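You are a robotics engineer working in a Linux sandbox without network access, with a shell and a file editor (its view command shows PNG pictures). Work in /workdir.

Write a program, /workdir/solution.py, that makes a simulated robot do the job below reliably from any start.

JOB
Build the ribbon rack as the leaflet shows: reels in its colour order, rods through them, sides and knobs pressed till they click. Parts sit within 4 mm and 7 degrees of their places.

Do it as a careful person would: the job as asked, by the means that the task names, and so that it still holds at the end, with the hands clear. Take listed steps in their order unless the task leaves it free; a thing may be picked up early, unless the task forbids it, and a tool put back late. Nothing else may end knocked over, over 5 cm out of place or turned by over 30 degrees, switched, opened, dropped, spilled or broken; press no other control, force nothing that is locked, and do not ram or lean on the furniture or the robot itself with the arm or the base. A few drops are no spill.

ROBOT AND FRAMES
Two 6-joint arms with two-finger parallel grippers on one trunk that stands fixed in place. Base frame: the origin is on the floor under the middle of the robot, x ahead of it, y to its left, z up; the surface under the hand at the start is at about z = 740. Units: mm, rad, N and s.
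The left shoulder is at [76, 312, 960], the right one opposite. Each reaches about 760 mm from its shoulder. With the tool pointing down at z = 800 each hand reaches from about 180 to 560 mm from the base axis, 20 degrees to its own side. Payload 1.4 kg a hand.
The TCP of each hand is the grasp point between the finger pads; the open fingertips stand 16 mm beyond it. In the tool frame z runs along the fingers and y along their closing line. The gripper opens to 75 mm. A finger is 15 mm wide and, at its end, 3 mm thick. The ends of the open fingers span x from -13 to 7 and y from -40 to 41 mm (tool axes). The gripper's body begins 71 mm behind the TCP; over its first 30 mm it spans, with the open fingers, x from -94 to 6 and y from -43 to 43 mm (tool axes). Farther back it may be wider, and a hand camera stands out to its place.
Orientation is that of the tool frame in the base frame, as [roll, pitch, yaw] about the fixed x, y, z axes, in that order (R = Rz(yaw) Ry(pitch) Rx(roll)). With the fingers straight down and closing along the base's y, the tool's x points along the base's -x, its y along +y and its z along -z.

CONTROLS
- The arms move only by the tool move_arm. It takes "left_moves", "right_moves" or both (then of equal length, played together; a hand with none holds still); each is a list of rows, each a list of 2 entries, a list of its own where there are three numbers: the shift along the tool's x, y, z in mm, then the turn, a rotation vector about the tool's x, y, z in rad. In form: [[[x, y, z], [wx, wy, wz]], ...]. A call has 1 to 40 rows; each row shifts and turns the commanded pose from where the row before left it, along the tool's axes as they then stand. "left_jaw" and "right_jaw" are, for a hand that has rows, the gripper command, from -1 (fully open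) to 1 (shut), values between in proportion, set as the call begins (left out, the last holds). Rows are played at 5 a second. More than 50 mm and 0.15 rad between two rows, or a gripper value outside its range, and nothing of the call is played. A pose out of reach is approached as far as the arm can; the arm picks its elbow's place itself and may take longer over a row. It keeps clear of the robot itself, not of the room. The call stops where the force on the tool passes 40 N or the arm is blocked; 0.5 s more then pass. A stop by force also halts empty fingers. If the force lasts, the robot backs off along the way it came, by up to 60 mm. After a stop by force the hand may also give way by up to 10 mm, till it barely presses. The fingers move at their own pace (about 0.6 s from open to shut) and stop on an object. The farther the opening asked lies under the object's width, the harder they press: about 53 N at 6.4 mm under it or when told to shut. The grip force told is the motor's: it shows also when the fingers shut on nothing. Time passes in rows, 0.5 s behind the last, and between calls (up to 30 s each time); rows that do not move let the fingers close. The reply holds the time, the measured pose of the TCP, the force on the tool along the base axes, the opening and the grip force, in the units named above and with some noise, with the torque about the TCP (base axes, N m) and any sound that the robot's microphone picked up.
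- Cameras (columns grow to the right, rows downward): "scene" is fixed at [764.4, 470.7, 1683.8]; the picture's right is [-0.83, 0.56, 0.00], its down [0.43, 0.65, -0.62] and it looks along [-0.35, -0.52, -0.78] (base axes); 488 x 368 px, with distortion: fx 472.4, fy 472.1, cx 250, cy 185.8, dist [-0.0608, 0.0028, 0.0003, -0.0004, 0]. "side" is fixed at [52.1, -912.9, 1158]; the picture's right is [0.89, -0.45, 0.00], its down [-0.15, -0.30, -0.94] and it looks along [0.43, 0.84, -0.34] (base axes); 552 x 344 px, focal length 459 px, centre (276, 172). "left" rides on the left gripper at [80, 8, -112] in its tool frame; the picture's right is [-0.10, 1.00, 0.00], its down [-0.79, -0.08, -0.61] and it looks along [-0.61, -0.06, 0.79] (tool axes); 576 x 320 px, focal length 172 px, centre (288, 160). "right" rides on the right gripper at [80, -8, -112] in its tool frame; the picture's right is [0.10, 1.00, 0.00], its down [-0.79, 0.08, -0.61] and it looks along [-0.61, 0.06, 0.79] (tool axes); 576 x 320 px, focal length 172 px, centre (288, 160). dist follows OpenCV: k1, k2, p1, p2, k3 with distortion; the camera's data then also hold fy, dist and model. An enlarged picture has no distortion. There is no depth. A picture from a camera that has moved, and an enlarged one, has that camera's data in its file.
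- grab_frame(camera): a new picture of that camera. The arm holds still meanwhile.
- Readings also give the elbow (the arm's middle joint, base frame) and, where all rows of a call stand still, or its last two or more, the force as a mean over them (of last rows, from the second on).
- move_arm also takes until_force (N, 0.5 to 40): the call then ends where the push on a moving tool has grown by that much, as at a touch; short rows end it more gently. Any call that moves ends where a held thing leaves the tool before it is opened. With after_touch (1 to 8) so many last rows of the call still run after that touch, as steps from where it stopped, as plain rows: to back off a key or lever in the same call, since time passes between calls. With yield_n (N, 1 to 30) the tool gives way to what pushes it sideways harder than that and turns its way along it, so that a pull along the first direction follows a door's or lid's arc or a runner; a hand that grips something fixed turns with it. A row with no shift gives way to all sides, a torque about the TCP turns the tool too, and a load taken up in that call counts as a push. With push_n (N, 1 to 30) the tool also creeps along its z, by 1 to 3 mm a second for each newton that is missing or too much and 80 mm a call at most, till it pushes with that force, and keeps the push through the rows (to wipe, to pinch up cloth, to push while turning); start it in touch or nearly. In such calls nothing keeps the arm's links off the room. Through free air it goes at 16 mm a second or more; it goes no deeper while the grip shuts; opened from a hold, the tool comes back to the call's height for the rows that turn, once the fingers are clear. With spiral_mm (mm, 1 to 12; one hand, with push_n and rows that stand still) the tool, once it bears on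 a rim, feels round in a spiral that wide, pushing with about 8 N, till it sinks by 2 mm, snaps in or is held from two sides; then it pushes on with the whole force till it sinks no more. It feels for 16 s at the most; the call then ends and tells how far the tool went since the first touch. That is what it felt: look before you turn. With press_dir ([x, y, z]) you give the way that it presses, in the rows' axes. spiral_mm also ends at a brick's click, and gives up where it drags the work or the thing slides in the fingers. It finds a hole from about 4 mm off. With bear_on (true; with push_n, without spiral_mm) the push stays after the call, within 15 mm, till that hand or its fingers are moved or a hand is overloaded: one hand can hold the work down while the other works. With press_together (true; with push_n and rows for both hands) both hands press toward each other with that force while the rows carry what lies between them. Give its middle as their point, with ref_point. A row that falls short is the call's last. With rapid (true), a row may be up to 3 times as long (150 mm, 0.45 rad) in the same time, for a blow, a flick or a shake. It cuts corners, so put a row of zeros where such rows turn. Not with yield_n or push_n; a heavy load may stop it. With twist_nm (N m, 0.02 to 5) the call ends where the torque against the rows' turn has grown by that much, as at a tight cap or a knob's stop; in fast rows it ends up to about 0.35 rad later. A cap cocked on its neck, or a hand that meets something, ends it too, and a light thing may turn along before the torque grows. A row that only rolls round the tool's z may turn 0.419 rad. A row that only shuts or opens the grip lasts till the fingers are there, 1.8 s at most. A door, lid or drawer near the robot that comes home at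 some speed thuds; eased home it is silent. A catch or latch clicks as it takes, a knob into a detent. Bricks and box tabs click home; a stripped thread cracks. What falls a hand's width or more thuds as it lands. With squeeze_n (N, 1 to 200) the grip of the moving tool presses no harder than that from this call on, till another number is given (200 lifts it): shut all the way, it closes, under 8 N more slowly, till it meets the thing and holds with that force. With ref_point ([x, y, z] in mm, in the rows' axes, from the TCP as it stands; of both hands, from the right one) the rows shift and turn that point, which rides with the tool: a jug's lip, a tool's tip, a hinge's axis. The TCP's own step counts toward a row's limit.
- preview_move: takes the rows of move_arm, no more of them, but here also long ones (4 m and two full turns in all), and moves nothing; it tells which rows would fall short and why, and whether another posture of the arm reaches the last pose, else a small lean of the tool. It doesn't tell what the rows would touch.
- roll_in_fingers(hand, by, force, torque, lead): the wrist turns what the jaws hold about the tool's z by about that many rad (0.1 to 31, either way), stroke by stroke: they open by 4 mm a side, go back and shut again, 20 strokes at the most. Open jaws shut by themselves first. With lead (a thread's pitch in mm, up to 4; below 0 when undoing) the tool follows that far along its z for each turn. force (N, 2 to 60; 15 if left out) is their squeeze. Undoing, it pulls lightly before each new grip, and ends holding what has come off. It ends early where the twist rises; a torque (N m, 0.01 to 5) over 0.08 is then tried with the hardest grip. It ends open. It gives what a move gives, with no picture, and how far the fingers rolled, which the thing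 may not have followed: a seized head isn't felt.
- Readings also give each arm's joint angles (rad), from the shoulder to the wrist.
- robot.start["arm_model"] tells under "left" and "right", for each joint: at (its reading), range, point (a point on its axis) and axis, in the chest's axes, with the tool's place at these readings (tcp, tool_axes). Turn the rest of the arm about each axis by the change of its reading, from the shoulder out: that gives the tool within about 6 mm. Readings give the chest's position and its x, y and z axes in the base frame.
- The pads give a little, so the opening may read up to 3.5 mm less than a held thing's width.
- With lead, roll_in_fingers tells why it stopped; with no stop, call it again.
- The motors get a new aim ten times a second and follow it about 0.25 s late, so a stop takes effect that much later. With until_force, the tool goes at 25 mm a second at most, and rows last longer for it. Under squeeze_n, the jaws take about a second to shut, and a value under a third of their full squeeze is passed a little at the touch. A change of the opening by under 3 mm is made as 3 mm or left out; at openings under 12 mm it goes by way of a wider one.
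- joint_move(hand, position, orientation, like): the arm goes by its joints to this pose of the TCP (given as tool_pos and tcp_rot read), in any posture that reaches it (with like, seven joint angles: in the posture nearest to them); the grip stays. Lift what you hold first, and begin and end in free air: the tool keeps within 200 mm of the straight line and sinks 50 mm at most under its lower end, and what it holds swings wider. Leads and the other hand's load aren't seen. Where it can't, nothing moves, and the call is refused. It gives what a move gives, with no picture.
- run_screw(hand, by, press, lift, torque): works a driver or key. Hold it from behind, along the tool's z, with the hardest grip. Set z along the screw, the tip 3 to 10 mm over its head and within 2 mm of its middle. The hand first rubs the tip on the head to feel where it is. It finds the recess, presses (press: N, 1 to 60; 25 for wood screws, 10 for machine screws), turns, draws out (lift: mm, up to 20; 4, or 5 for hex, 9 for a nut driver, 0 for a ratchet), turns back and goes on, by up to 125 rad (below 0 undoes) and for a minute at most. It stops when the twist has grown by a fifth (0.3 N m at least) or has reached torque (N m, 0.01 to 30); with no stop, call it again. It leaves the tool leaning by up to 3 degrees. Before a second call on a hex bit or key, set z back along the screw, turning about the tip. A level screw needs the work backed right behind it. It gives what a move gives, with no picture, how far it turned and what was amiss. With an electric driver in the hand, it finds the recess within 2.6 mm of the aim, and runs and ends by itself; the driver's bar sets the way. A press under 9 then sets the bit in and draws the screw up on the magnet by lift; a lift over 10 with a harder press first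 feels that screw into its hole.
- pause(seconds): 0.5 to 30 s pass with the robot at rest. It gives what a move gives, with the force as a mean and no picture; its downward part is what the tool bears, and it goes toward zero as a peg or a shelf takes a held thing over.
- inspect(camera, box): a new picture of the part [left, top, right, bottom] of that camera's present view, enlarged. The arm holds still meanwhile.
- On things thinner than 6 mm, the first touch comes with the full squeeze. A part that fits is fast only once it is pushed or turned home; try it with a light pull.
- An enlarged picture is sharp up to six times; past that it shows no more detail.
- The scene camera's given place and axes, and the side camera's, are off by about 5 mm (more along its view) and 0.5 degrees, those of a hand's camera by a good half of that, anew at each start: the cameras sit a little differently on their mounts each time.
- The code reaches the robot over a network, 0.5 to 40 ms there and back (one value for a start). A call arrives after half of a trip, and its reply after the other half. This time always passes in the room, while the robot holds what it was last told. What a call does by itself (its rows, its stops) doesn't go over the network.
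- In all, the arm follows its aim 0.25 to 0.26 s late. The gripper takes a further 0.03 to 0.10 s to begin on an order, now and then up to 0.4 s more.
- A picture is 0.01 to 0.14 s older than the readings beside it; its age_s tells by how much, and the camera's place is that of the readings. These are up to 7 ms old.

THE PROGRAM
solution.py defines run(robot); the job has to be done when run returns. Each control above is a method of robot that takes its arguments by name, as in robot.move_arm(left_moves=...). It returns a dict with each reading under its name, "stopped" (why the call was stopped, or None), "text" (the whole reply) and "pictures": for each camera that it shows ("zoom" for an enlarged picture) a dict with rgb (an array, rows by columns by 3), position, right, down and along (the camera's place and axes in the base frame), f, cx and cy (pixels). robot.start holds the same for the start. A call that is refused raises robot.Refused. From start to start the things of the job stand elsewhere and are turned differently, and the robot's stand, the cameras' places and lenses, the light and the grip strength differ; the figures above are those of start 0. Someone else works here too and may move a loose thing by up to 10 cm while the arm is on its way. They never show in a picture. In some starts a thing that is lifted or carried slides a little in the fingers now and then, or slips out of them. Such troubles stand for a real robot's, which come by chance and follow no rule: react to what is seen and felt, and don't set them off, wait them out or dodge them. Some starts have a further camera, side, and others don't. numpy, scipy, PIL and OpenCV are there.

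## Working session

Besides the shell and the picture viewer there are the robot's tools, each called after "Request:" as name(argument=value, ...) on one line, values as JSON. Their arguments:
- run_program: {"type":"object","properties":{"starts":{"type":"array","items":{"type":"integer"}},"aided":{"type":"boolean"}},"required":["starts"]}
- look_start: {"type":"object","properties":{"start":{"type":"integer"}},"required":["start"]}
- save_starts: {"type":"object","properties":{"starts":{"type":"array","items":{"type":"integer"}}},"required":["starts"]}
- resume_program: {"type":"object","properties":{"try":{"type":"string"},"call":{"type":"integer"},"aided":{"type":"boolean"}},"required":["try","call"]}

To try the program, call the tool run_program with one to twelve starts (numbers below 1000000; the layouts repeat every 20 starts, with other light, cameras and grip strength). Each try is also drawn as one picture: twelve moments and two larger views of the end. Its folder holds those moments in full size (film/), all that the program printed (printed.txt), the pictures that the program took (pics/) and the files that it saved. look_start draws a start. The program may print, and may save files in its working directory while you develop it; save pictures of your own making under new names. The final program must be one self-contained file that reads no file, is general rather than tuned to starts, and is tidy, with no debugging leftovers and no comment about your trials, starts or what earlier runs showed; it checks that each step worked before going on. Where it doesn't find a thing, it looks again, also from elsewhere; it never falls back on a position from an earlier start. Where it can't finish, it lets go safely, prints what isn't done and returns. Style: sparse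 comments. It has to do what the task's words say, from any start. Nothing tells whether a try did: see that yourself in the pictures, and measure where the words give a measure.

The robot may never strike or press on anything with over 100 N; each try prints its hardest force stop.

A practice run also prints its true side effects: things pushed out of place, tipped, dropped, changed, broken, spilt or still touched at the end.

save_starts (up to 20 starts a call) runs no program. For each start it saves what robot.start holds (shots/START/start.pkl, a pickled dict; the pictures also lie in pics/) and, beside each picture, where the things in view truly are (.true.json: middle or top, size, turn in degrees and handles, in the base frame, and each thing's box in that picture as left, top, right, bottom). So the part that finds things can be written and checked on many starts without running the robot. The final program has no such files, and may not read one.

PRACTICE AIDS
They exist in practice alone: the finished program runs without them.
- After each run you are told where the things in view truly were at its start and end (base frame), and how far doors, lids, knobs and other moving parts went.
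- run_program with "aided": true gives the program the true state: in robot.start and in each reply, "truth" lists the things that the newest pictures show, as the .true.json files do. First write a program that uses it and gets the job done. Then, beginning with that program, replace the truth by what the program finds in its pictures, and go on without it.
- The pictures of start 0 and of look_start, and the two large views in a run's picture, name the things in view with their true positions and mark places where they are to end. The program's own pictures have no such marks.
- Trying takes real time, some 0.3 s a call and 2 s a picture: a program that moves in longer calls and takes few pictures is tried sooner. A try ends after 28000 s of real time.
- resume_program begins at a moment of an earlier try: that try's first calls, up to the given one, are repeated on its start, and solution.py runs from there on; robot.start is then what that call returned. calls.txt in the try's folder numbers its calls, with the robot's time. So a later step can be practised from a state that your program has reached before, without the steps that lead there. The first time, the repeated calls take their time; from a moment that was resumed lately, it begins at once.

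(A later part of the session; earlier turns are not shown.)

```bash
cd /workdir && ls -la src/ && wc -l src/*.py
```

```text
total 124
drwxr-xr-x 2 agent agent  4096 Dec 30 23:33 .
drwxr-xr-x 8 agent agent  4096 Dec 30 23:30 ..
-rw-r--r-- 1 agent agent  1965 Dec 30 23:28 a_math.py
-rw-r--r-- 1 agent agent  5665 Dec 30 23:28 b_shapes.py
-rw-r--r-- 1 agent agent  4161 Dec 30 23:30 c_kit.py
-rw-r--r-- 1 agent agent  1054 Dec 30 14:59 c_kit2.py
-rw-r--r-- 1 agent agent  9243 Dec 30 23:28 d_vision.py
-rw-r--r-- 1 agent agent  4354 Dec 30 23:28 d_vision2.py
-rw-r--r-- 1 agent agent  3026 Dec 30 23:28 d_vision3.py
-rw-r--r-- 1 agent agent  4871 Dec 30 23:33 d_vision4.py
-rw-r--r-- 1 agent agent  3140 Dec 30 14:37 e_chain.py
-rw-r--r-- 1 agent agent  7577 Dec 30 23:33 f_arm.py
-rw-r--r-- 1 agent agent 13711 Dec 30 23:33 g_cell.py
-rw-r--r-- 1 agent agent  7995 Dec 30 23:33 h_plan.py
-rw-r--r-- 1 agent agent  5271 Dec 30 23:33 i_a_find.py
-rw-r--r-- 1 agent agent  5494 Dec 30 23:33 i_b_handle.py
-rw-r--r-- 1 agent agent  7681 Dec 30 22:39 j_rack.py
   75 src/a_math.py
  121 src/b_shapes.py
   77 src/c_kit.py
   18 src/c_kit2.py
  183 src/d_vision.py
   97 src/d_vision2.py
   54 src/d_vision3.py
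   95 src/d_vision4.py
   58 src/e_chain.py
  141 src/f_arm.py
  264 src/g_cell.py
  143 src/h_plan.py
   94 src/i_a_find.py
  120 src/i_b_handle.py
  177 src/j_rack.py
 1717 total
```

```bash
cd /workdir && cat src/a_*.py src/b_*.py src/c_*.py
```

```text
import copy
import itertools
from collections import Counter, namedtuple

import cv2
import numpy as np
from scipy.spatial import ConvexHull
from scipy.spatial.transform import Rotation

EX, EY, EZ = np.eye(3)
RANDOM = np.random.default_rng(0)


def rot(v):
    v = np.asarray(v, float)
    return cv2.Rodrigues(v)[0] if v.ndim == 1 else Rotation.from_rotvec(v.reshape(-1, 3)).as_matrix().reshape(v.shape + (3,))


def rotvec(R):
    return Rotation.from_matrix(R).as_rotvec()


def unit(v):
    v = np.asarray(v, float)
    return v / (np.linalg.norm(v, axis=-1, keepdims=True) + 1e-12)


def norm(v):
    return float(np.linalg.norm(v))


def pose(p=(0, 0, 0), R=np.eye(3)):
    T = np.zeros(np.broadcast_shapes(np.shape(p)[:-1], np.shape(R)[:-2]) + (4, 4))
    T[..., :3, :3], T[..., :3, 3], T[..., 3, 3] = R, p, 1
    return T


def turn(axis, degrees):
    return pose(R=rot(np.multiply.outer(np.radians(degrees), axis)))


def inv(T):
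    return np.linalg.inv(T)


def apply(T, X):
    return np.asarray(X, float) @ T[:3, :3].T + T[:3, 3]


def nudged(T, d):
    """T shifted by d[:3] and turned about its own origin by d[3:], both in the outer frame."""
    d = np.asarray(d, float)
    return pose(T[..., :3, 3] + d[..., :3], rot(d[..., 3:]) @ T[..., :3, :3] if d.shape[-1] > 3 else T[..., :3, :3])


def gap(A, B):
    """The nudge that takes A to B."""
    return np.concatenate([B[..., :3, 3] - A[..., :3, 3], rotvec(B[..., :3, :3] @ A[..., :3, :3].swapaxes(-1, -2))], -1)


def lever(offset):
    """Turns a nudge about one point into the same nudge about the point `offset` farther."""
    A = np.eye(6)
    A[:3, 3:] = np.cross(offset, np.eye(3))
    return A


def swing(a, b):
    """The least rotation that takes direction a to direction b."""
    c = np.cross(unit(a), unit(b))
    return rot(unit(c) * np.arctan2(norm(c), unit(a) @ unit(b)))


def lattice(*axes):
    return np.stack(np.meshgrid(*axes, indexing="ij"), -1).reshape(-1, len(axes))
class Solid:
    """A convex piece: a box, a cylinder along one axis, or the hull of some points."""

    def __init__(self, lo, hi, colour, axis=None, points=None, edges=True):
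        self.lo, self.hi = np.array(lo, float), np.array(hi, float)
        self.mid, self.half = (self.lo + self.hi) / 2, (self.hi - self.lo) / 2
        self.colour, self.axis, self.edges = np.array(colour, float), axis, edges
        self.reach = norm(self.half)
        corners = np.array(list(itertools.product((-1, 1), repeat=3))) * self.half + self.mid
        if axis is not None:
            ring = self._ring(np.arange(24) * np.pi / 12)
            tip = np.eye(3)[axis]
            self.normals = np.vstack([tip, -tip, ring])
            self.offsets = self.normals @ self.mid + np.linalg.norm(self.normals * self.half, axis=1)
            self.points = np.vstack([self.mid + (ring[::2] + s * tip) * self.half for s in (-1, 1)])
            return
        self.points = corners if points is None else np.array(points, float)
        planes = np.unique(ConvexHull(self.points).equations.round(6), axis=0)
        self.normals, self.offsets = planes[:, :3], -planes[:, 3]
        on = np.abs(self.points @ self.normals.T - self.offsets) < 1e-3
        self.lines = [(self.points[i], self.points[j]) for i, j in itertools.combinations(range(len(on)), 2)
                      if (on[i] & on[j]).sum() >= 2]

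    def _ring(self, a):
        ring = np.zeros((len(a), 3))
        ring[:, (self.axis + 1) % 3], ring[:, (self.axis + 2) % 3] = np.cos(a), np.sin(a)
        return ring

    def outline(self, eye, step):
        """Points and tangents along the edges, with a cylinder's limbs as seen from eye."""
        out, lines = [], []
        if self.axis is None:
            lines = self.lines
        else:
            tip, r = np.eye(3)[self.axis], self.half[(self.axis + 1) % 3]
            n = max(12, int(2 * np.pi * r / step))
            a = (np.arange(n) + 0.5) * 2 * np.pi / n
            for s in (-1, 1):
                out.append((self.mid + (self._ring(a) + s * tip) * self.half, self._ring(a + np.pi / 2)))
            e = eye - self.mid
            u, v = e[(self.axis + 1) % 3], e[(self.axis + 2) % 3]
            if np.hypot(u, v) > r:
                limbs = self._ring(np.arctan2(v, u) + np.array([-1, 1]) * np.arccos(r / np.hypot(u, v)))
                lines = [(self.mid + (w - tip) * self.half, self.mid + (w + tip) * self.half) for w in limbs]
        for a, b in lines:
            length = norm(b - a)
            if length > 0.6 * step:
                n = max(1, int(length / step))
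                out.append((a + np.outer((np.arange(n) + 0.5) / n, b - a), np.tile((b - a) / length, (n, 1))))
        if not out:
            return np.zeros((0, 3)), np.zeros((0, 3))
        return np.vstack([o[0] for o in out]), np.vstack([o[1] for o in out])

    def skin(self):
        """Points along the edges, for telling what comes near what."""
        if self.reach > 400:
            return np.zeros((0, 3))
        return np.vstack([self.outline(self.mid + 1e3 * w, 2 + self.reach / 10)[0] for w in
                          ([EZ] if self.axis is None else np.delete(np.eye(3), self.axis, 0))])

    def distance(self, X):
        return (X @ self.normals.T - self.offsets).max(-1)


def box(x, y, z, colour, **kw):
    return Solid(*zip(sorted(x), sorted(y), sorted(z)), colour, **kw)


def cylinder(axis, span, radius, colour, at=(0, 0, 0), **kw):
    lo, hi = np.array(at, float) - radius, np.array(at, float) + radius
    lo[axis], hi[axis] = sorted(span)
    return Solid(lo, hi, colour, axis=axis, **kw)


def hull(points, colour, **kw):
    return Solid(np.min(points, 0), np.max(points, 0), colour, points=points, **kw)


class Body:
    def __init__(self, name, solids, T, kind=None):
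        self.name, self.solids, self.T, self.kind = name, solids, T, kind or name
        self.lo, self.hi = np.array([s.lo for s in solids]), np.array([s.hi for s in solids])
        self.skin = np.vstack([s.skin() for s in solids])
        self.middle = (self.lo.min(0) + self.hi.max(0)) / 2
        self.reach = norm(self.hi.max(0) - self.middle)

    @property
    def at(self):
        return self.T[:3, 3]

    @property
    def centre(self):
        return apply(self.T, self.middle)

    def surface(self, count=130):
        """Points spread evenly over the surface, measured from the middle, with their normals and colours."""
        X = RANDOM.uniform(self.lo.min(0) - 1, self.hi.max(0) + 1, (20000, 3))
        depths = [X @ s.normals.T - s.offsets for s in self.solids]
        outside = np.array([d.max(1) for d in depths])
        rows = np.flatnonzero(np.abs(outside.min(0)) < 0.5)[:count]
        owners = outside.argmin(0)[rows]
        normals = [self.solids[k].normals[depths[k][i].argmax()] for i, k in zip(rows, owners)]
        return X[rows] - self.middle, np.array(normals), np.array([self.solids[k].colour for k in owners])

    def distance(self, X, limit):
        """Roughly the least distance of the points from the body, if it is under the limit."""
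        X = (X - self.at) @ self.T[:3, :3]
        if len(X):
            for i in np.flatnonzero(((X.min(0) < self.hi + limit) & (X.max(0) > self.lo - limit)).all(1)):
                limit = min(limit, self.solids[i].distance(X).min())
        return limit


def clearance(these, those, limit=20):
    for a in these:
        skin = apply(a.T, a.skin)
        for b in those:
            if norm(a.centre - b.centre) < a.reach + b.reach + limit:
                limit = b.distance(skin, limit)
                limit = a.distance(apply(b.T, b.skin), limit)
    return limit
# The kit's drawing. Its frame lies on the mat, under the middle of the rack; the label faces -x.
MAT, TABLE, BLOCK = (118, 129, 128), (187, 163, 112), (143, 126, 92)
WALNUT, OAK, WHITE, BORE = (109, 84, 65), (181, 134, 81), (210, 206, 198), (95, 92, 88)
SHADOW, PLASTIC = (45, 30, 20), (38, 38, 38)
RIBBON = dict(red=(198, 65, 58), orange=(199, 117, 48), yellow=(218, 193, 59), green=(73, 135, 69),
              teal=(65, 166, 147), blue=(64, 100, 164), purple=(113, 76, 140), pink=(190, 122, 128))
MAT_X, MAT_Y, GRID = (-115, 185), (-430, 430), 20
DECK, ROW, PITCH, SIDE_Y, AXLE, SIDE_TOP = 18.0, 45.0, 26.45, 61.1, 45.2, 89.6
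CRADLES = dict(red=(115, -165), blue=(115, -235), purple=(-45, -165), green=(-45, -235),
               teal=(115, 165), yellow=(115, 235), orange=(-45, 165), pink=(-45, 235))
STORE_X = 35


def mat_solids():
    s = [box(MAT_X, MAT_Y, (-10, 0), MAT), box((-3000, 3000), (-3000, 3000), (-40, -10), TABLE, edges=False)]
    for x, y in CRADLES.values():
        s += [box((x + k * 16.7, x + k * 24.7), (y - 10.7, y + 10.7), (0, 7.1), BLOCK) for k in (-1, 1)]
    for g in (-1, 1):
        s.append(box((131, 159), (g * 36, g * 44), (0, 7.7), BLOCK))
        for k in (-1, 1):
            s.append(box((STORE_X + k * 9, STORE_X + k * 14), (g * 190, g * 210), (0, 3.7), BLOCK))
            s.append(box((STORE_X - 35, STORE_X + 35), (g * 375 + k * 6.6, g * 375 + k * 11.6), (0, 11.7), BLOCK))
            s += [box((x - 4, x + 4), (g * 305 + k * 5.7, g * 305 + k * 10.5), (0, 18.8), BLOCK) for x in (-15, 85)]
    return s


def base_solids():
    s = [box((-91.7, 84.7), (-84.7, 84.7), (0, DECK - 0.1), WALNUT),
         box((-89, -73.7), (-40, 40), (DECK - 1, DECK + 0.2), (235, 232, 220))]
    for g in (-1, 1):
        x = g * ROW
        s.append(box((-40.6, 40.6), (g * 54.8, g * 67.4), (DECK - 1, DECK + 0.05), SHADOW))
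        s += [box((x + k * 19.8, x + k * 24.9), (-54.3, 54.3), (DECK, DECK + 7.9), WALNUT) for k in (-1, 1)]
        s += [box((x - 19.8, x + 19.8), (k * PITCH - 1.5, k * PITCH + 1.5), (DECK, DECK + 7.9), WALNUT) for k in range(-2, 3)]
    return s


def reel_solids(colour):
    return [cylinder(1, (-10.7, -9.5), 27, WHITE), cylinder(1, (9.5, 10.7), 27, WHITE),
            cylinder(1, (-9.5, 9.5), 26.6, colour), cylinder(1, (-10.75, 10.75), 23, colour),
            cylinder(1, (-10.8, 10.8), 10.5, WHITE), cylinder(1, (-10.85, 10.85), 7.8, BORE)]


def side_solids():
    """Origin at the middle of the shoulder that comes to lie on the deck."""
    top = SIDE_TOP - DECK
    holes = [cylinder(1, (-5.9, 5.9), 5.7, (90, 60, 32), at=(g * ROW, 0, AXLE - DECK)) for g in (-1, 1)]
    return [box((-71.7, 71.7), (-5.85, 5.85), (0, top - 0.2), OAK), box((-40, 40), (-5.85, 5.85), (-12.3, 0), OAK),
            cylinder(2, (top - 0.2, top + 10.4), 4, OAK)] + holes


def rod_solids():
    """Origin under the head; the tip points along -y."""
    return [cylinder(1, (2, 14), 10.95, OAK), cylinder(1, (0, 16), 9, OAK), cylinder(1, (-144, 0), 4.95, OAK),
            cylinder(1, (-148, -144), 3.3, OAK, edges=False)]


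def knob_solids():
    """The hole opens toward +y."""
    return [cylinder(1, (-8, 9.9), 10.9, WALNUT), cylinder(1, (-10, -8), 9, WALNUT), cylinder(1, (9, 9.95), 5.1, SHADOW)]


def rail_solids():
    holes = [cylinder(2, (-5.8, 5.8), 4.65, SHADOW, at=(0, g * SIDE_Y, 0)) for g in (-1, 1)]
    return [box((-10.75, 10.75), (-75.7, 75.7), (-5.75, 5.75), WALNUT)] + holes


def kit_bodies():
    """Every part where the kit stores it."""
    bodies = [Body("mat", mat_solids(), pose()), Body("base", base_solids(), pose()),
              Body("rail", rail_solids(), pose((145, 0, 14)))]
    bodies += [Body(c, reel_solids(RIBBON[c]), pose((x, y, 27)), "reel") for c, (x, y) in CRADLES.items()]
    for word, g in (("left", 1), ("right", -1)):
        bodies += [Body(word + " side", side_solids(), pose((STORE_X, g * 375, 12.5)), "side"),
                   Body(word + " rod", rod_solids(), pose((STORE_X - 66, g * 305, 19), rot(EZ * np.pi / 2)), "rod"),
                   Body(word + " knob", knob_solids(), pose((STORE_X, g * 200, 10.8)), "knob")]
    return {b.name: b for b in bodies}
def finger_solids(sign):
    """One finger in the tool's axes, its pad at y = 0."""
    def piece(*levels, **kw):
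        return hull([(x, sign * y, z) for z, back, outer in levels for x in (back, 6.5) for y in (0, outer)], PLASTIC, **kw)
    fin = [(x, sign * y, z) for x, z, outer in ((-50, -30, 8), (-50, -57, 20), (-94, -45, 12), (-94, -57, 14)) for y in (0, outer)]
    return [piece((16, -5, 2.2), (-12, -30, 7.3)), piece((-12, -30, 7.3), (-30, -52, 14), (-52, -52, 23.5)),
            piece((-52, -52, 23.5), (-76, -48, 23.5), edges=False), hull(fin, PLASTIC, edges=False)]


def palm_solids():
    return [box((-94, 7), (-43, 43), (-92, -64), PLASTIC, edges=False),
            cylinder(2, (-200, -92), 32, PLASTIC, at=(-44, 0, 0), edges=False)]


def camera_solids(y):
    cube = lattice((-14, 14), (-14, 14), (-26, 2)) @ rot(-0.66 * EY).T + (80, y, -112)
    stick = [(x, y + dy, z + dz) for x, z in ((-14, -150), (85, -130)) for dy in (-8, 8) for dz in (-9, 9)]
    return [hull(cube, PLASTIC, edges=False), hull(stick, PLASTIC, edges=False)]
```

```bash
cd /workdir && cat src/d_*.py
```

```text
HUE = np.array([[0.4, 0.4, 0.4], [1.5, 0, -1.5], [-1, 2, -1]], np.float32).T


class Eye:
    """A camera pose (x right, y down, z along) that several pictures may share."""

    def __init__(self, T):
        self.T = T


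class View:
    def __init__(self, picture, eye):
        self.eye, self.f = eye, float(picture["f"])
        self.centre = np.array([picture["cx"], picture["cy"]], float) - 0.5
        rgb = np.ascontiguousarray(picture["rgb"][..., :3])
        if picture.get("dist") is not None:
            K = np.array([[self.f, 0, self.centre[0]], [0, picture.get("fy", self.f), self.centre[1]], [0, 0, 1]])
            flat = K.copy()
            flat[1, 1] = self.f
            rgb = cv2.undistort(rgb, K, np.array(picture["dist"], float), None, flat)
        self.rgb = rgb
        self.size = np.array(rgb.shape[1::-1])
        self.tone = cv2.GaussianBlur(tone(rgb), (0, 0), 0.7)

    def project(self, X):
        C = apply(inv(self.eye.T), X)
        return self.centre + self.f * C[..., :2] / np.maximum(C[..., 2:], 1.0), C[..., 2]

    def rays(self, uv):
        d = (np.asarray(uv, float) - self.centre) / self.f
        return np.concatenate([d, np.ones(d.shape[:-1] + (1,))], -1) @ self.eye.T[:3, :3].T

    def inside(self, uv, margin=0):
        return ((uv >= margin) & (uv <= self.size - 1 - margin)).all(-1)


def tone(rgb):
    return np.log(np.asarray(rgb, np.float32) + 25)


def camera_pose(picture):
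    R = np.column_stack([picture[k] for k in ("right", "down", "along")])
    return pose(picture["position"], Rotation.from_matrix(R).as_matrix())


def cast(bodies, origin, rays):
    """First hit of each ray: its depth, the solid's running number and its shaded colour."""
    depth, which = np.full(len(rays), np.inf), np.full(len(rays), -1)
    colour = np.zeros((len(rays), 3))
    length = np.linalg.norm(rays, axis=1)
    k = -1
    for body in bodies:
        R = body.T[:3, :3]
        o, d = (origin - body.at) @ R, rays @ R
        mids = np.array([s.mid for s in body.solids]) - o
        reach = np.array([s.reach for s in body.solids])
        slack = (mids ** 2).sum(1) - reach ** 2
        near = (mids @ d.T >= np.sqrt(np.maximum(slack, 0))[:, None] * length) | (slack < 0)[:, None]
        for s, mask in zip(body.solids, near):
            k += 1
            i = np.flatnonzero(mask)
            if not len(i):
                continue
            slope = d[i] @ s.normals.T + 1e-12
            t = (s.offsets - s.normals @ o) / slope
            entering = np.where(slope < 0, t, -np.inf)
            face = entering.argmax(1)
            enter = entering[np.arange(len(i)), face]
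            hit = (enter < np.where(slope > 0, t, np.inf).min(1)) & (enter > 0) & (enter < depth[i])
            i, up = i[hit], s.normals[face[hit]] @ R[2]
            depth[i], which[i] = enter[hit], k
            colour[i] = s.colour * (0.68 + 0.32 * up[:, None])
    return depth, which, colour


class Edges:
    """Visible points of the model's edges in one view, with the change of colour expected across each.

    An edge is `faint` where like colours meet, so that only the light tells which side is the brighter.
    """

    def __init__(self, view, bodies, wanted, spacing=7.0, grid=True):
        self.view, self.bodies = view, bodies
        eye = view.eye.T[:3, 3]
        parts, k = [], -1
        for b, body in enumerate(bodies):
            local = apply(inv(body.T), eye)
            for s in body.solids:
                k += 1
                if body not in wanted or not s.edges:
                    continue
                uv, z = view.project(apply(body.T, s.mid))
                if z < -s.reach or (z > 2 * s.reach and not view.inside(uv, -2.5 * view.f * s.reach / z)):
                    continue
                P, D = s.outline(local, max(1.0, spacing * max(norm(local - s.mid), 80) / view.f))
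                parts.append((P, D, np.full(len(P), b), np.full(len(P), k), np.zeros(len(P), bool)))
            if body.name == "mat" and body in wanted and grid:
                P, D = grid_marks()
                first = k + 1 - len(body.solids)
                parts.append((P, D, np.full(len(P), b), np.full(len(P), first), np.ones(len(P), bool)))
        parts.append((np.zeros((0, 3)), np.zeros((0, 3)), np.zeros(0, int), np.zeros(0, int), np.zeros(0, bool)))
        self.P, self.D, self.body, self.solid, self.ridge = (np.concatenate(c) for c in zip(*parts))
        X, D = self.world()
        self.uv, z = view.project(X)
        t = view.project(X + 0.1 * D)[0] - self.uv
        self.tangent = unit(t)
        self.normal = self.tangent[:, ::-1] * [1, -1]
        self.z = z
        across = np.abs((unit(X - eye) * np.cross(D, EZ)).sum(1))
        fine = view.f / np.maximum(z, 1) * np.sqrt(np.maximum(1 - across ** 2, 0)) > 0.75
        slant = np.linalg.norm(t, axis=1) * 10 * z / view.f
        sparse = slant > np.where(self.ridge, 0.25, 0.05 + 0.2 * (np.arange(len(z)) * 0.618 % 1))
        self.keep((z > 20) & view.inside(self.uv, 4) & sparse & (fine | ~self.ridge))
        wide = np.where(self.ridge, 3.0, 1.1)[:, None] * self.normal
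        n = len(self.uv)
        depth, which, colour = cast(bodies, eye, view.rays(np.vstack([self.uv - wide, self.uv + wide])))
        own = (which.reshape(2, n) == self.solid)
        clear = depth.reshape(2, n).min(0) > self.z - 2.0 - 6 * self.z / view.f
        change = tone(colour[n:]) - tone(colour[:n])
        self.change = np.where(self.ridge[:, None], 0.1, change)
        self.faint = ~self.ridge & (np.linalg.norm(change, axis=1) < 0.22)
        self.change[self.faint] = 0.25
        inner = self.faint & (np.abs(np.diff(np.minimum(depth, 1e5).reshape(2, n), axis=0)[0]) < 4 + 12 * self.z / view.f)
        outline = own.any(0) & clear & (which.reshape(2, n) >= 0).all(0)
        self.keep(np.where(self.ridge, own.all(0), outline & ~(inner | self.faint & own.all(0))))

    def keep(self, mask):
        for name, value in list(vars(self).items()):
            if isinstance(value, np.ndarray):
                setattr(self, name, value[mask])

    def world(self):
        T = np.array([b.T for b in self.bodies])[self.body]
        return np.einsum("nij,nj->ni", T[:, :3, :3], self.P) + T[:, :3, 3], np.einsum("nij,nj->ni", T[:, :3, :3], self.D)

    def search(self, reach):
        """How well the picture answers at each whole offset along the normals, and the best three spots."""
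        n = len(self.uv)
        self.answer = np.zeros((n, 2 * reach + 3))
        self.spots, self.strength = np.zeros((n, 3)), np.zeros((n, 3))
        if not n:
            return
        offsets = np.arange(-reach - 3, reach + 4)
        line = self.uv[:, None] + offsets[:, None] * self.normal[:, None]
        profile = np.zeros((n, len(offsets), 3))
        for along in (-2.0, -0.7, 0.7, 2.0):
            at = (line + along * self.tangent[:, None]).astype(np.float32)
            profile += cv2.remap(self.view.tone, at[..., 0], at[..., 1], cv2.INTER_LINEAR, borderMode=cv2.BORDER_REPLICATE) / 4
        step = profile[:, 3:-1] - profile[:, 1:-3]
        crest = np.minimum(profile[:, 2:-2] - profile[:, :-4], profile[:, 2:-2] - profile[:, 4:]).mean(2)
        bend = (profile[:, 2:-2] - (profile[:, :-4] + profile[:, 4:]) / 2).mean(2)
        size = np.linalg.norm(self.change, axis=1)[:, None]
        fit = np.einsum("nkc,nc->nk", step, self.change) / size
        fit[self.faint] = np.abs(fit[self.faint])
        alike = np.clip((fit / (np.linalg.norm(step, axis=2) + 1e-6) - 0.45) / 0.35, 0, 1)
        ridge = self.ridge[:, None]
        raw = np.where(ridge, bend, fit)
        self.answer = np.where(ridge, np.clip(crest / 0.035, 0, 1) * (crest < 0.3),
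                               np.clip(fit / (0.1 + 0.22 * size), 0, 1) * alike)
        a, b, c = raw[:, :-2], raw[:, 1:-1], raw[:, 2:]
        peak = np.where((b > a) & (b >= c) & (self.answer[:, 1:-1] > 0.3), self.answer[:, 1:-1] + 0.3 * np.tanh(b), 0)
        best = np.argsort(-peak, axis=1)[:, :3]
        fine = np.arange(-reach, reach + 1) + 0.5 * (a - c) / np.minimum(a - 2 * b + c, -1e-9) * (peak > 0)
        self.spots = np.take_along_axis(fine, best, 1)
        self.strength = np.minimum(np.take_along_axis(peak, best, 1), 1)

    def residuals(self, scale):
        """Distance to the likeliest spot, its weight, and its slope with respect to a shift of the point."""
        X = self.world()[0]
        uv, z = self.view.project(X)
        miss = self.spots - ((uv - self.uv) * self.normal).sum(1)[:, None]
        weight = self.strength / (1 + (miss / scale) ** 2) ** 2
        pick = weight.argmax(1)[:, None]
        flat = (uv - self.view.centre) / self.view.f
        slope = np.column_stack([self.normal, -(self.normal * flat).sum(1)]) * (self.view.f / z)[:, None]
        return X, np.take_along_axis(miss, pick, 1)[:, 0], np.take_along_axis(weight, pick, 1)[:, 0], slope @ self.view.eye.T[:3, :3].T


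def grid_marks():
    xs, ys = (np.arange(lo + GRID, hi, GRID) for lo, hi in (MAT_X, MAT_Y))
    a = [(x, y + k * GRID, 0) for x in xs for y in ys[:-1] for k in (0.3, 0.7)]
    b = [(x + k * GRID, y, 0) for x in xs[:-1] for y in ys for k in (0.3, 0.7)]
    return np.array(a + b), np.array([EY] * len(a) + [EX] * len(b))
def spread(shift, turn, about=(0, 0, 0)):
    """Information matrix of a nudge that is known to `shift` mm and `turn` rad at the offset `about`."""
    A = lever(about)
    return A.T @ np.diag(1 / np.r_[np.broadcast_to(shift, 3), np.broadcast_to(turn, 3)] ** 2) @ A


def fit(views, bodies, wanted, free, stages, riding=()):
    """Move the eyes and bodies in `free` (thing -> information matrix) till the edges lie on the pictures' edges.

    Bodies in `riding` (body -> eye or body) are carried along with that one. Returns the edges and the covariances.
    """
    things, riding = list(free), dict(riding)
    slot = {t: slice(6 * i, 6 * i + 6) for i, t in enumerate(things)}
    moved = np.zeros(6 * len(things))
    prior = np.zeros((len(moved), len(moved)))
    for t in things:
        prior[slot[t], slot[t]] = free[t]
    for reach, scales in stages:
        sets = [Edges(v, bodies, wanted) for v in views]
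        for E in sets:
            E.search(reach)
        for scale in np.repeat(scales, 2):
            H, g = prior.copy(), -prior @ moved
            for E in sets:
                X, miss, weight, slope = E.residuals(scale)
                A = np.zeros((len(X), len(moved)))

                def pull(thing, rows, sign):
                    if thing in slot:
                        A[rows, slot[thing]] += sign * np.hstack([slope[rows], np.cross(X[rows] - thing.T[:3, 3], slope[rows])])

                pull(E.view.eye, slice(None), -1)
                for b in np.unique(E.body):
                    pull(bodies[b], E.body == b, 1)
                    pull(riding.get(bodies[b]), E.body == b, 1)
                weight = weight / (1.5 * scale) ** 2
                H, g = H + (A.T * weight) @ A, g + (A.T * weight) @ miss
            step = np.linalg.solve(H, g)
            moved += step
            for t in sorted(things, key=lambda t: isinstance(t, Eye)):
                before, t.T = t.T, nudged(t.T, step[slot[t]])
                for body, eye in riding.items():
                    if eye is t:
                        body.T = t.T @ inv(before) @ body.T
    C = np.linalg.inv(H)
    return sets, {t: C[slot[t], slot[t]] for t in things}


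def agreement(sets, bodies=None, unseen=0.0):
    """The share of expected edge points that the pictures confirm; it tends to `unseen` where there are few."""
    hits = total = 0
    for E in sets:
        rows = ~E.faint & np.isin(E.body, [i for i, b in enumerate(E.bodies) if bodies is None or b in bodies])
        if rows.any():
            hits, total = hits + (E.residuals(1.5)[2][rows] > 0.3).sum(), total + rows.sum()
    return (hits + 6 * unseen) / (total + 6)


def scan(E, moves, blur=1.6, most=500):
    """Score of each rigid move (4 x 4, in the kit's frame) of the edge points."""
    rows = np.flatnonzero(~E.ridge & ~E.faint)
    if not len(rows):
        return np.zeros(len(moves))
    rows = rows[np.linspace(0, len(rows) - 1, min(most, len(rows))).astype(int)]
    soft = cv2.GaussianBlur(E.view.tone, (0, 0), blur)
    slopes = np.stack(np.gradient(soft, axis=(1, 0)), -1).reshape(-1, 6) * 2.5 * blur
    size = np.linalg.norm(E.change[rows], axis=1)
    expect = (unit(E.change[rows])[:, :, None] * E.normal[rows][:, None]).reshape(-1, 6).astype(np.float32)
    X = np.c_[E.world()[0][rows], np.ones(len(rows))]
    scores = []
    for chunk in np.array_split(inv(E.view.eye.T) @ moves, len(moves) // 400 + 1):
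        C = X @ chunk[:, :3].transpose(0, 2, 1)
        uv = np.rint(E.view.centre + E.view.f * C[..., :2] / np.maximum(C[..., 2:], 1)).astype(int)
        seen = E.view.inside(uv)
        got = slopes[(uv[..., 1] * E.view.size[0] + uv[..., 0]) * seen]
        along = (got * expect).sum(-1)
        alike = np.clip(along / (np.linalg.norm(got, axis=-1) + 0.03), 0, 1)
        scores.append((np.clip(along / (0.1 + 0.3 * size), 0, 1) * alike ** 2 * seen).mean(1))
    return np.concatenate(scores)


def turns_about(point, vectors):
    return pose(point, rot(vectors)) @ pose(-point)


def peaks(scores, places, apart, count):
    chosen = []
    for i in np.argsort(-scores)[:2000]:
        if all(norm(places[i] - places[j]) > apart for j in chosen):
            chosen.append(i)
            if len(chosen) == count:
                break
    return chosen


WIDE = ((12, (7, 5, 3.5)), (6, (2.5, 1.7)), (4, (1.3, 1.0)))
NARROW = WIDE[1:]
def locate(view, bodies, wanted, doubt, riding=()):
    """Find the eye when it may be turned by `doubt` rad from where it is thought to be."""
    eye, start = view.eye, view.eye.T
    held = {body: inv(start) @ body.T for body in riding}
    step = max(2.4 / view.f, doubt / 12)
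    steps = np.arange(-doubt, doubt + 1e-6, step)
    turns = lattice(steps, steps, np.linspace(-0.7, 0.7, 2 * int(doubt / 0.04) + 3) * doubt) @ start[:3, :3].T
    moves = turns_about(start[:3, 3], turns)
    scores = scan(Edges(view, bodies, wanted, grid=False), moves, max(1.6, 0.6 * step * view.f))
    found = []
    for i in peaks(scores, turns, 3 * step, 3):
        eye.T = inv(moves[i]) @ start
        for body, T in held.items():
            body.T = eye.T @ T
        sets, _ = fit([view], bodies, wanted, {eye: spread(15, 0.1)}, WIDE, dict.fromkeys(riding, eye))
        found.append((agreement(sets), eye.T))
        if found[-1][0] > 0.55:
            break
    score, eye.T = max(found, key=lambda f: f[0])
    for body, T in held.items():
        body.T = eye.T @ T
    return score


def find_kit(picture, bodies, height, cell=8, half=480):
    """The kit's pose in the base frame, the camera's in the kit's, and how well the picture bears them out."""
    camera = camera_pose(picture)
    view = View(picture, Eye(camera))
    xs, ys = np.arange(-half, 900 + half, cell), np.arange(-600 - half, 600 + half, cell)
    uv, depth = view.project(lattice(xs, ys, [height + 10]).reshape(len(xs), len(ys), 3))
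    uv = np.where(depth[..., None] > 100, uv, -1e3).astype(np.float32)
    plan = cv2.remap(cv2.GaussianBlur(view.tone, (0, 0), 1.2), uv[..., 0], uv[..., 1], cv2.INTER_LINEAR,
                     borderValue=view.tone.mean((0, 1)).tolist())
    span = np.arange(-half, half + 1, cell)
    spots = lattice(span, span, [0])
    drawn = tone(cast(bodies, 5000 * EZ, spots - 5000 * EZ)[2]).reshape(len(span), len(span), 3)
    within = (np.abs(spots[:, :2] - (np.mean(MAT_X), 0)) < (np.ptp(MAT_X) / 2 + 25, MAT_Y[1] + 25)).all(1)
    within = within.reshape(len(span), -1).astype(np.float32)
    plan, drawn = plan @ HUE, cv2.GaussianBlur(drawn, (0, 0), 0.8) @ HUE
    guesses = []
    for yaw in range(0, 360, 4):
        M = cv2.getRotationMatrix2D((half / cell, half / cell), yaw, 1)
        mask = cv2.warpAffine(within, M, within.shape)[..., None]
        turned = cv2.warpAffine(drawn, M, within.shape)
        match = cv2.matchTemplate(plan, (turned - (turned * mask).sum((0, 1)) / mask.sum()) * mask, cv2.TM_CCORR)
        i, j = np.unravel_index(match.argmax(), match.shape)
        guesses.append((match.max(), pose((xs[i] + half, ys[j] + half, height)) @ turn(EZ, yaw)))
    found = []
    for _, guess in sorted(guesses, key=lambda g: -g[0])[:2]:
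        view.eye.T = inv(guess) @ camera
        found.append((locate(view, bodies, bodies, 0.025), view.eye.T))
    score, eye = max(found, key=lambda f: f[0])
    kit = camera @ inv(eye)
    return pose(kit[:3, 3], swing(kit[:3, 2], EZ) @ kit[:3, :3]), eye, score
FACES = np.concatenate([turn(EX, [0, 90, 180, 270]), turn(EY, [90, 270])])


def ground(X):
    on_mat = (X[..., 0] > MAT_X[0]) & (X[..., 0] < MAT_X[1]) & (np.abs(X[..., 1]) < MAT_Y[1])
    return np.where(on_mat, 0.0, -10.0)


class Clues:
    """For each colour, how much better it explains the pixels of a view than the known bodies do, from -1 to 1."""

    def __init__(self, view, bodies, colours, step=2):
        self.view, self.step = view, step
        seen = view.tone[::step, ::step]
        pixels = lattice(range(seen.shape[0]), range(seen.shape[1]))[:, ::-1] * step
        depth, which, drawn = cast(bodies, view.eye.T[:3, 3], view.rays(pixels))
        self.depth, which, drawn = (a.reshape(seen.shape[:2] + a.shape[1:]) for a in (depth, which, tone(drawn)))
        bare = which == 0 if (which == 0).mean() > 0.05 else which <= 1
        light = np.median((seen - drawn)[bare], 0) if bare.any() else 0

        def unlike(expected, darker):
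            d = (seen - expected) @ HUE
            d[..., 0] -= np.clip(d[..., 0], -darker, 0.15)
            return np.linalg.norm(d, axis=-1)

        known = np.min([unlike(np.roll(d, shift, (0, 1)) + light, 0.2) for d in (drawn, cv2.blur(drawn, (3, 3)))
                        for shift in lattice((-1, 0, 1), (-1, 0, 1))], 0)
        self.maps = np.array([np.clip((np.minimum(known, 0.6) - unlike(tone(c) + light, 0.45)) / 0.3, -1, 1) for c in colours])

    def blurred(self, pixels):
        other = copy.copy(self)
        other.maps = np.array([cv2.GaussianBlur(m, (0, 0), pixels / self.step) for m in self.maps])
        return other

    def at(self, X, colour):
        """The clue at each point; none where that is out of sight."""
        uv, z = self.view.project(X)
        shown = self.view.inside(uv, self.step) & (z > 30)
        u, v = np.moveaxis(np.rint(uv / self.step).astype(int) * shown[..., None], -1, 0)
        return self.maps[colour, v, u] * (shown & (z < self.depth[v, u] + 12))


def likely_spots(views, others, part, count):
    """Where on the table the views show the part's colour unexplained."""
    colour = RIBBON.get(part.name, part.solids[0].colour)
    spots = lattice(range(MAT_X[0] - 70, MAT_X[1] + 130, 7), range(-620, 621, 7), range(2, 110, 14))
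    scores = -spots[:, 2] / 400 - np.linalg.norm(spots - part.centre, axis=1) / 1500
    for view in views:
        size = view.f / norm(view.eye.T[:3, 3])
        clue = Clues(view, others, [colour], 1).blurred(4 * size).at(spots, 0)
        scores = scores + np.maximum(clue, 0.4 * clue)
    return spots[peaks(scores, spots, 20 + part.reach / 2, count)]


def likely_poses(views, others, part, spot, count):
    """Poses near the spot in which the part covers the most of what looks like it, found by random search."""
    points, normals, colours = part.surface()
    colours, shade = np.unique(colours, axis=0, return_inverse=True)
    clues = [Clues(view, others, colours) for view in views]
    best = (pose(spot) @ turn(EZ, np.arange(0, 360, 60))[:, None] @ FACES).reshape(-1, 4, 4)
    for scale in 0.8 ** np.arange(13):
        steps = RANDOM.normal(size=(len(best), 100, 6)) * RANDOM.uniform(0, scale, (len(best), 100, 1))
        shifts = steps[..., :3] * (8 + 0.6 * points.max(0)) @ best[:, :3, :3].swapaxes(-1, -2)
        trials = nudged(best[:, None], np.concatenate([shifts, steps[..., 3:] * (0.25, 0.25, 0.45)], -1))
        R = trials[..., :3, :3].swapaxes(-1, -2)
        X = points @ R + trials[..., None, :3, 3]
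        air = X[..., 2].min(-1) - ground(trials[..., :3, 3])
        trials[..., 2, 3] -= np.minimum(air, 0)
        X[..., 2] -= np.minimum(air, 0)[..., None]
        scores = -0.0004 * np.clip(air, 0, 40)
        for clue in clues:
            eye = clue.view.eye.T[:3, 3]
            facing = np.maximum(normals @ R @ unit(eye - spot), 0)
            blur = (0.8 + 7 * scale) * clue.view.f / norm(eye - spot)
            scores = scores + (facing * clue.blurred(blur).at(X, shade.ravel())).mean(-1)
        best = trials[np.arange(len(best)), scores.argmax(1)]
    shapes = np.concatenate([best[:, :3, 3], 25 * best[:, :3, 1], 25 * np.abs(best[:, :3, 2]) * (part.kind in ("side", "rail"))], 1)
    return best[peaks(scores.max(1), shapes, 8, count)] @ pose(-part.middle)


def refit(views, bodies, part, starts, information, riders=()):
    """Fit the part's edges from each of these poses, leave it in the best, and tell how well the views bear that out."""
    found = []
    for T in starts:
        move([part, *riders], T @ inv(part.T))
        sets, _ = fit(views, bodies, [part, *riders], {part: information}, WIDE, dict.fromkeys(riders, part))
        found.append((agreement(sets), part.T))
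    score, T = max(found, key=lambda f: f[0])
    move([part, *riders], T @ inv(part.T))
    return score


def move(bodies, T):
    for body in bodies:
        body.T = T @ body.T
```

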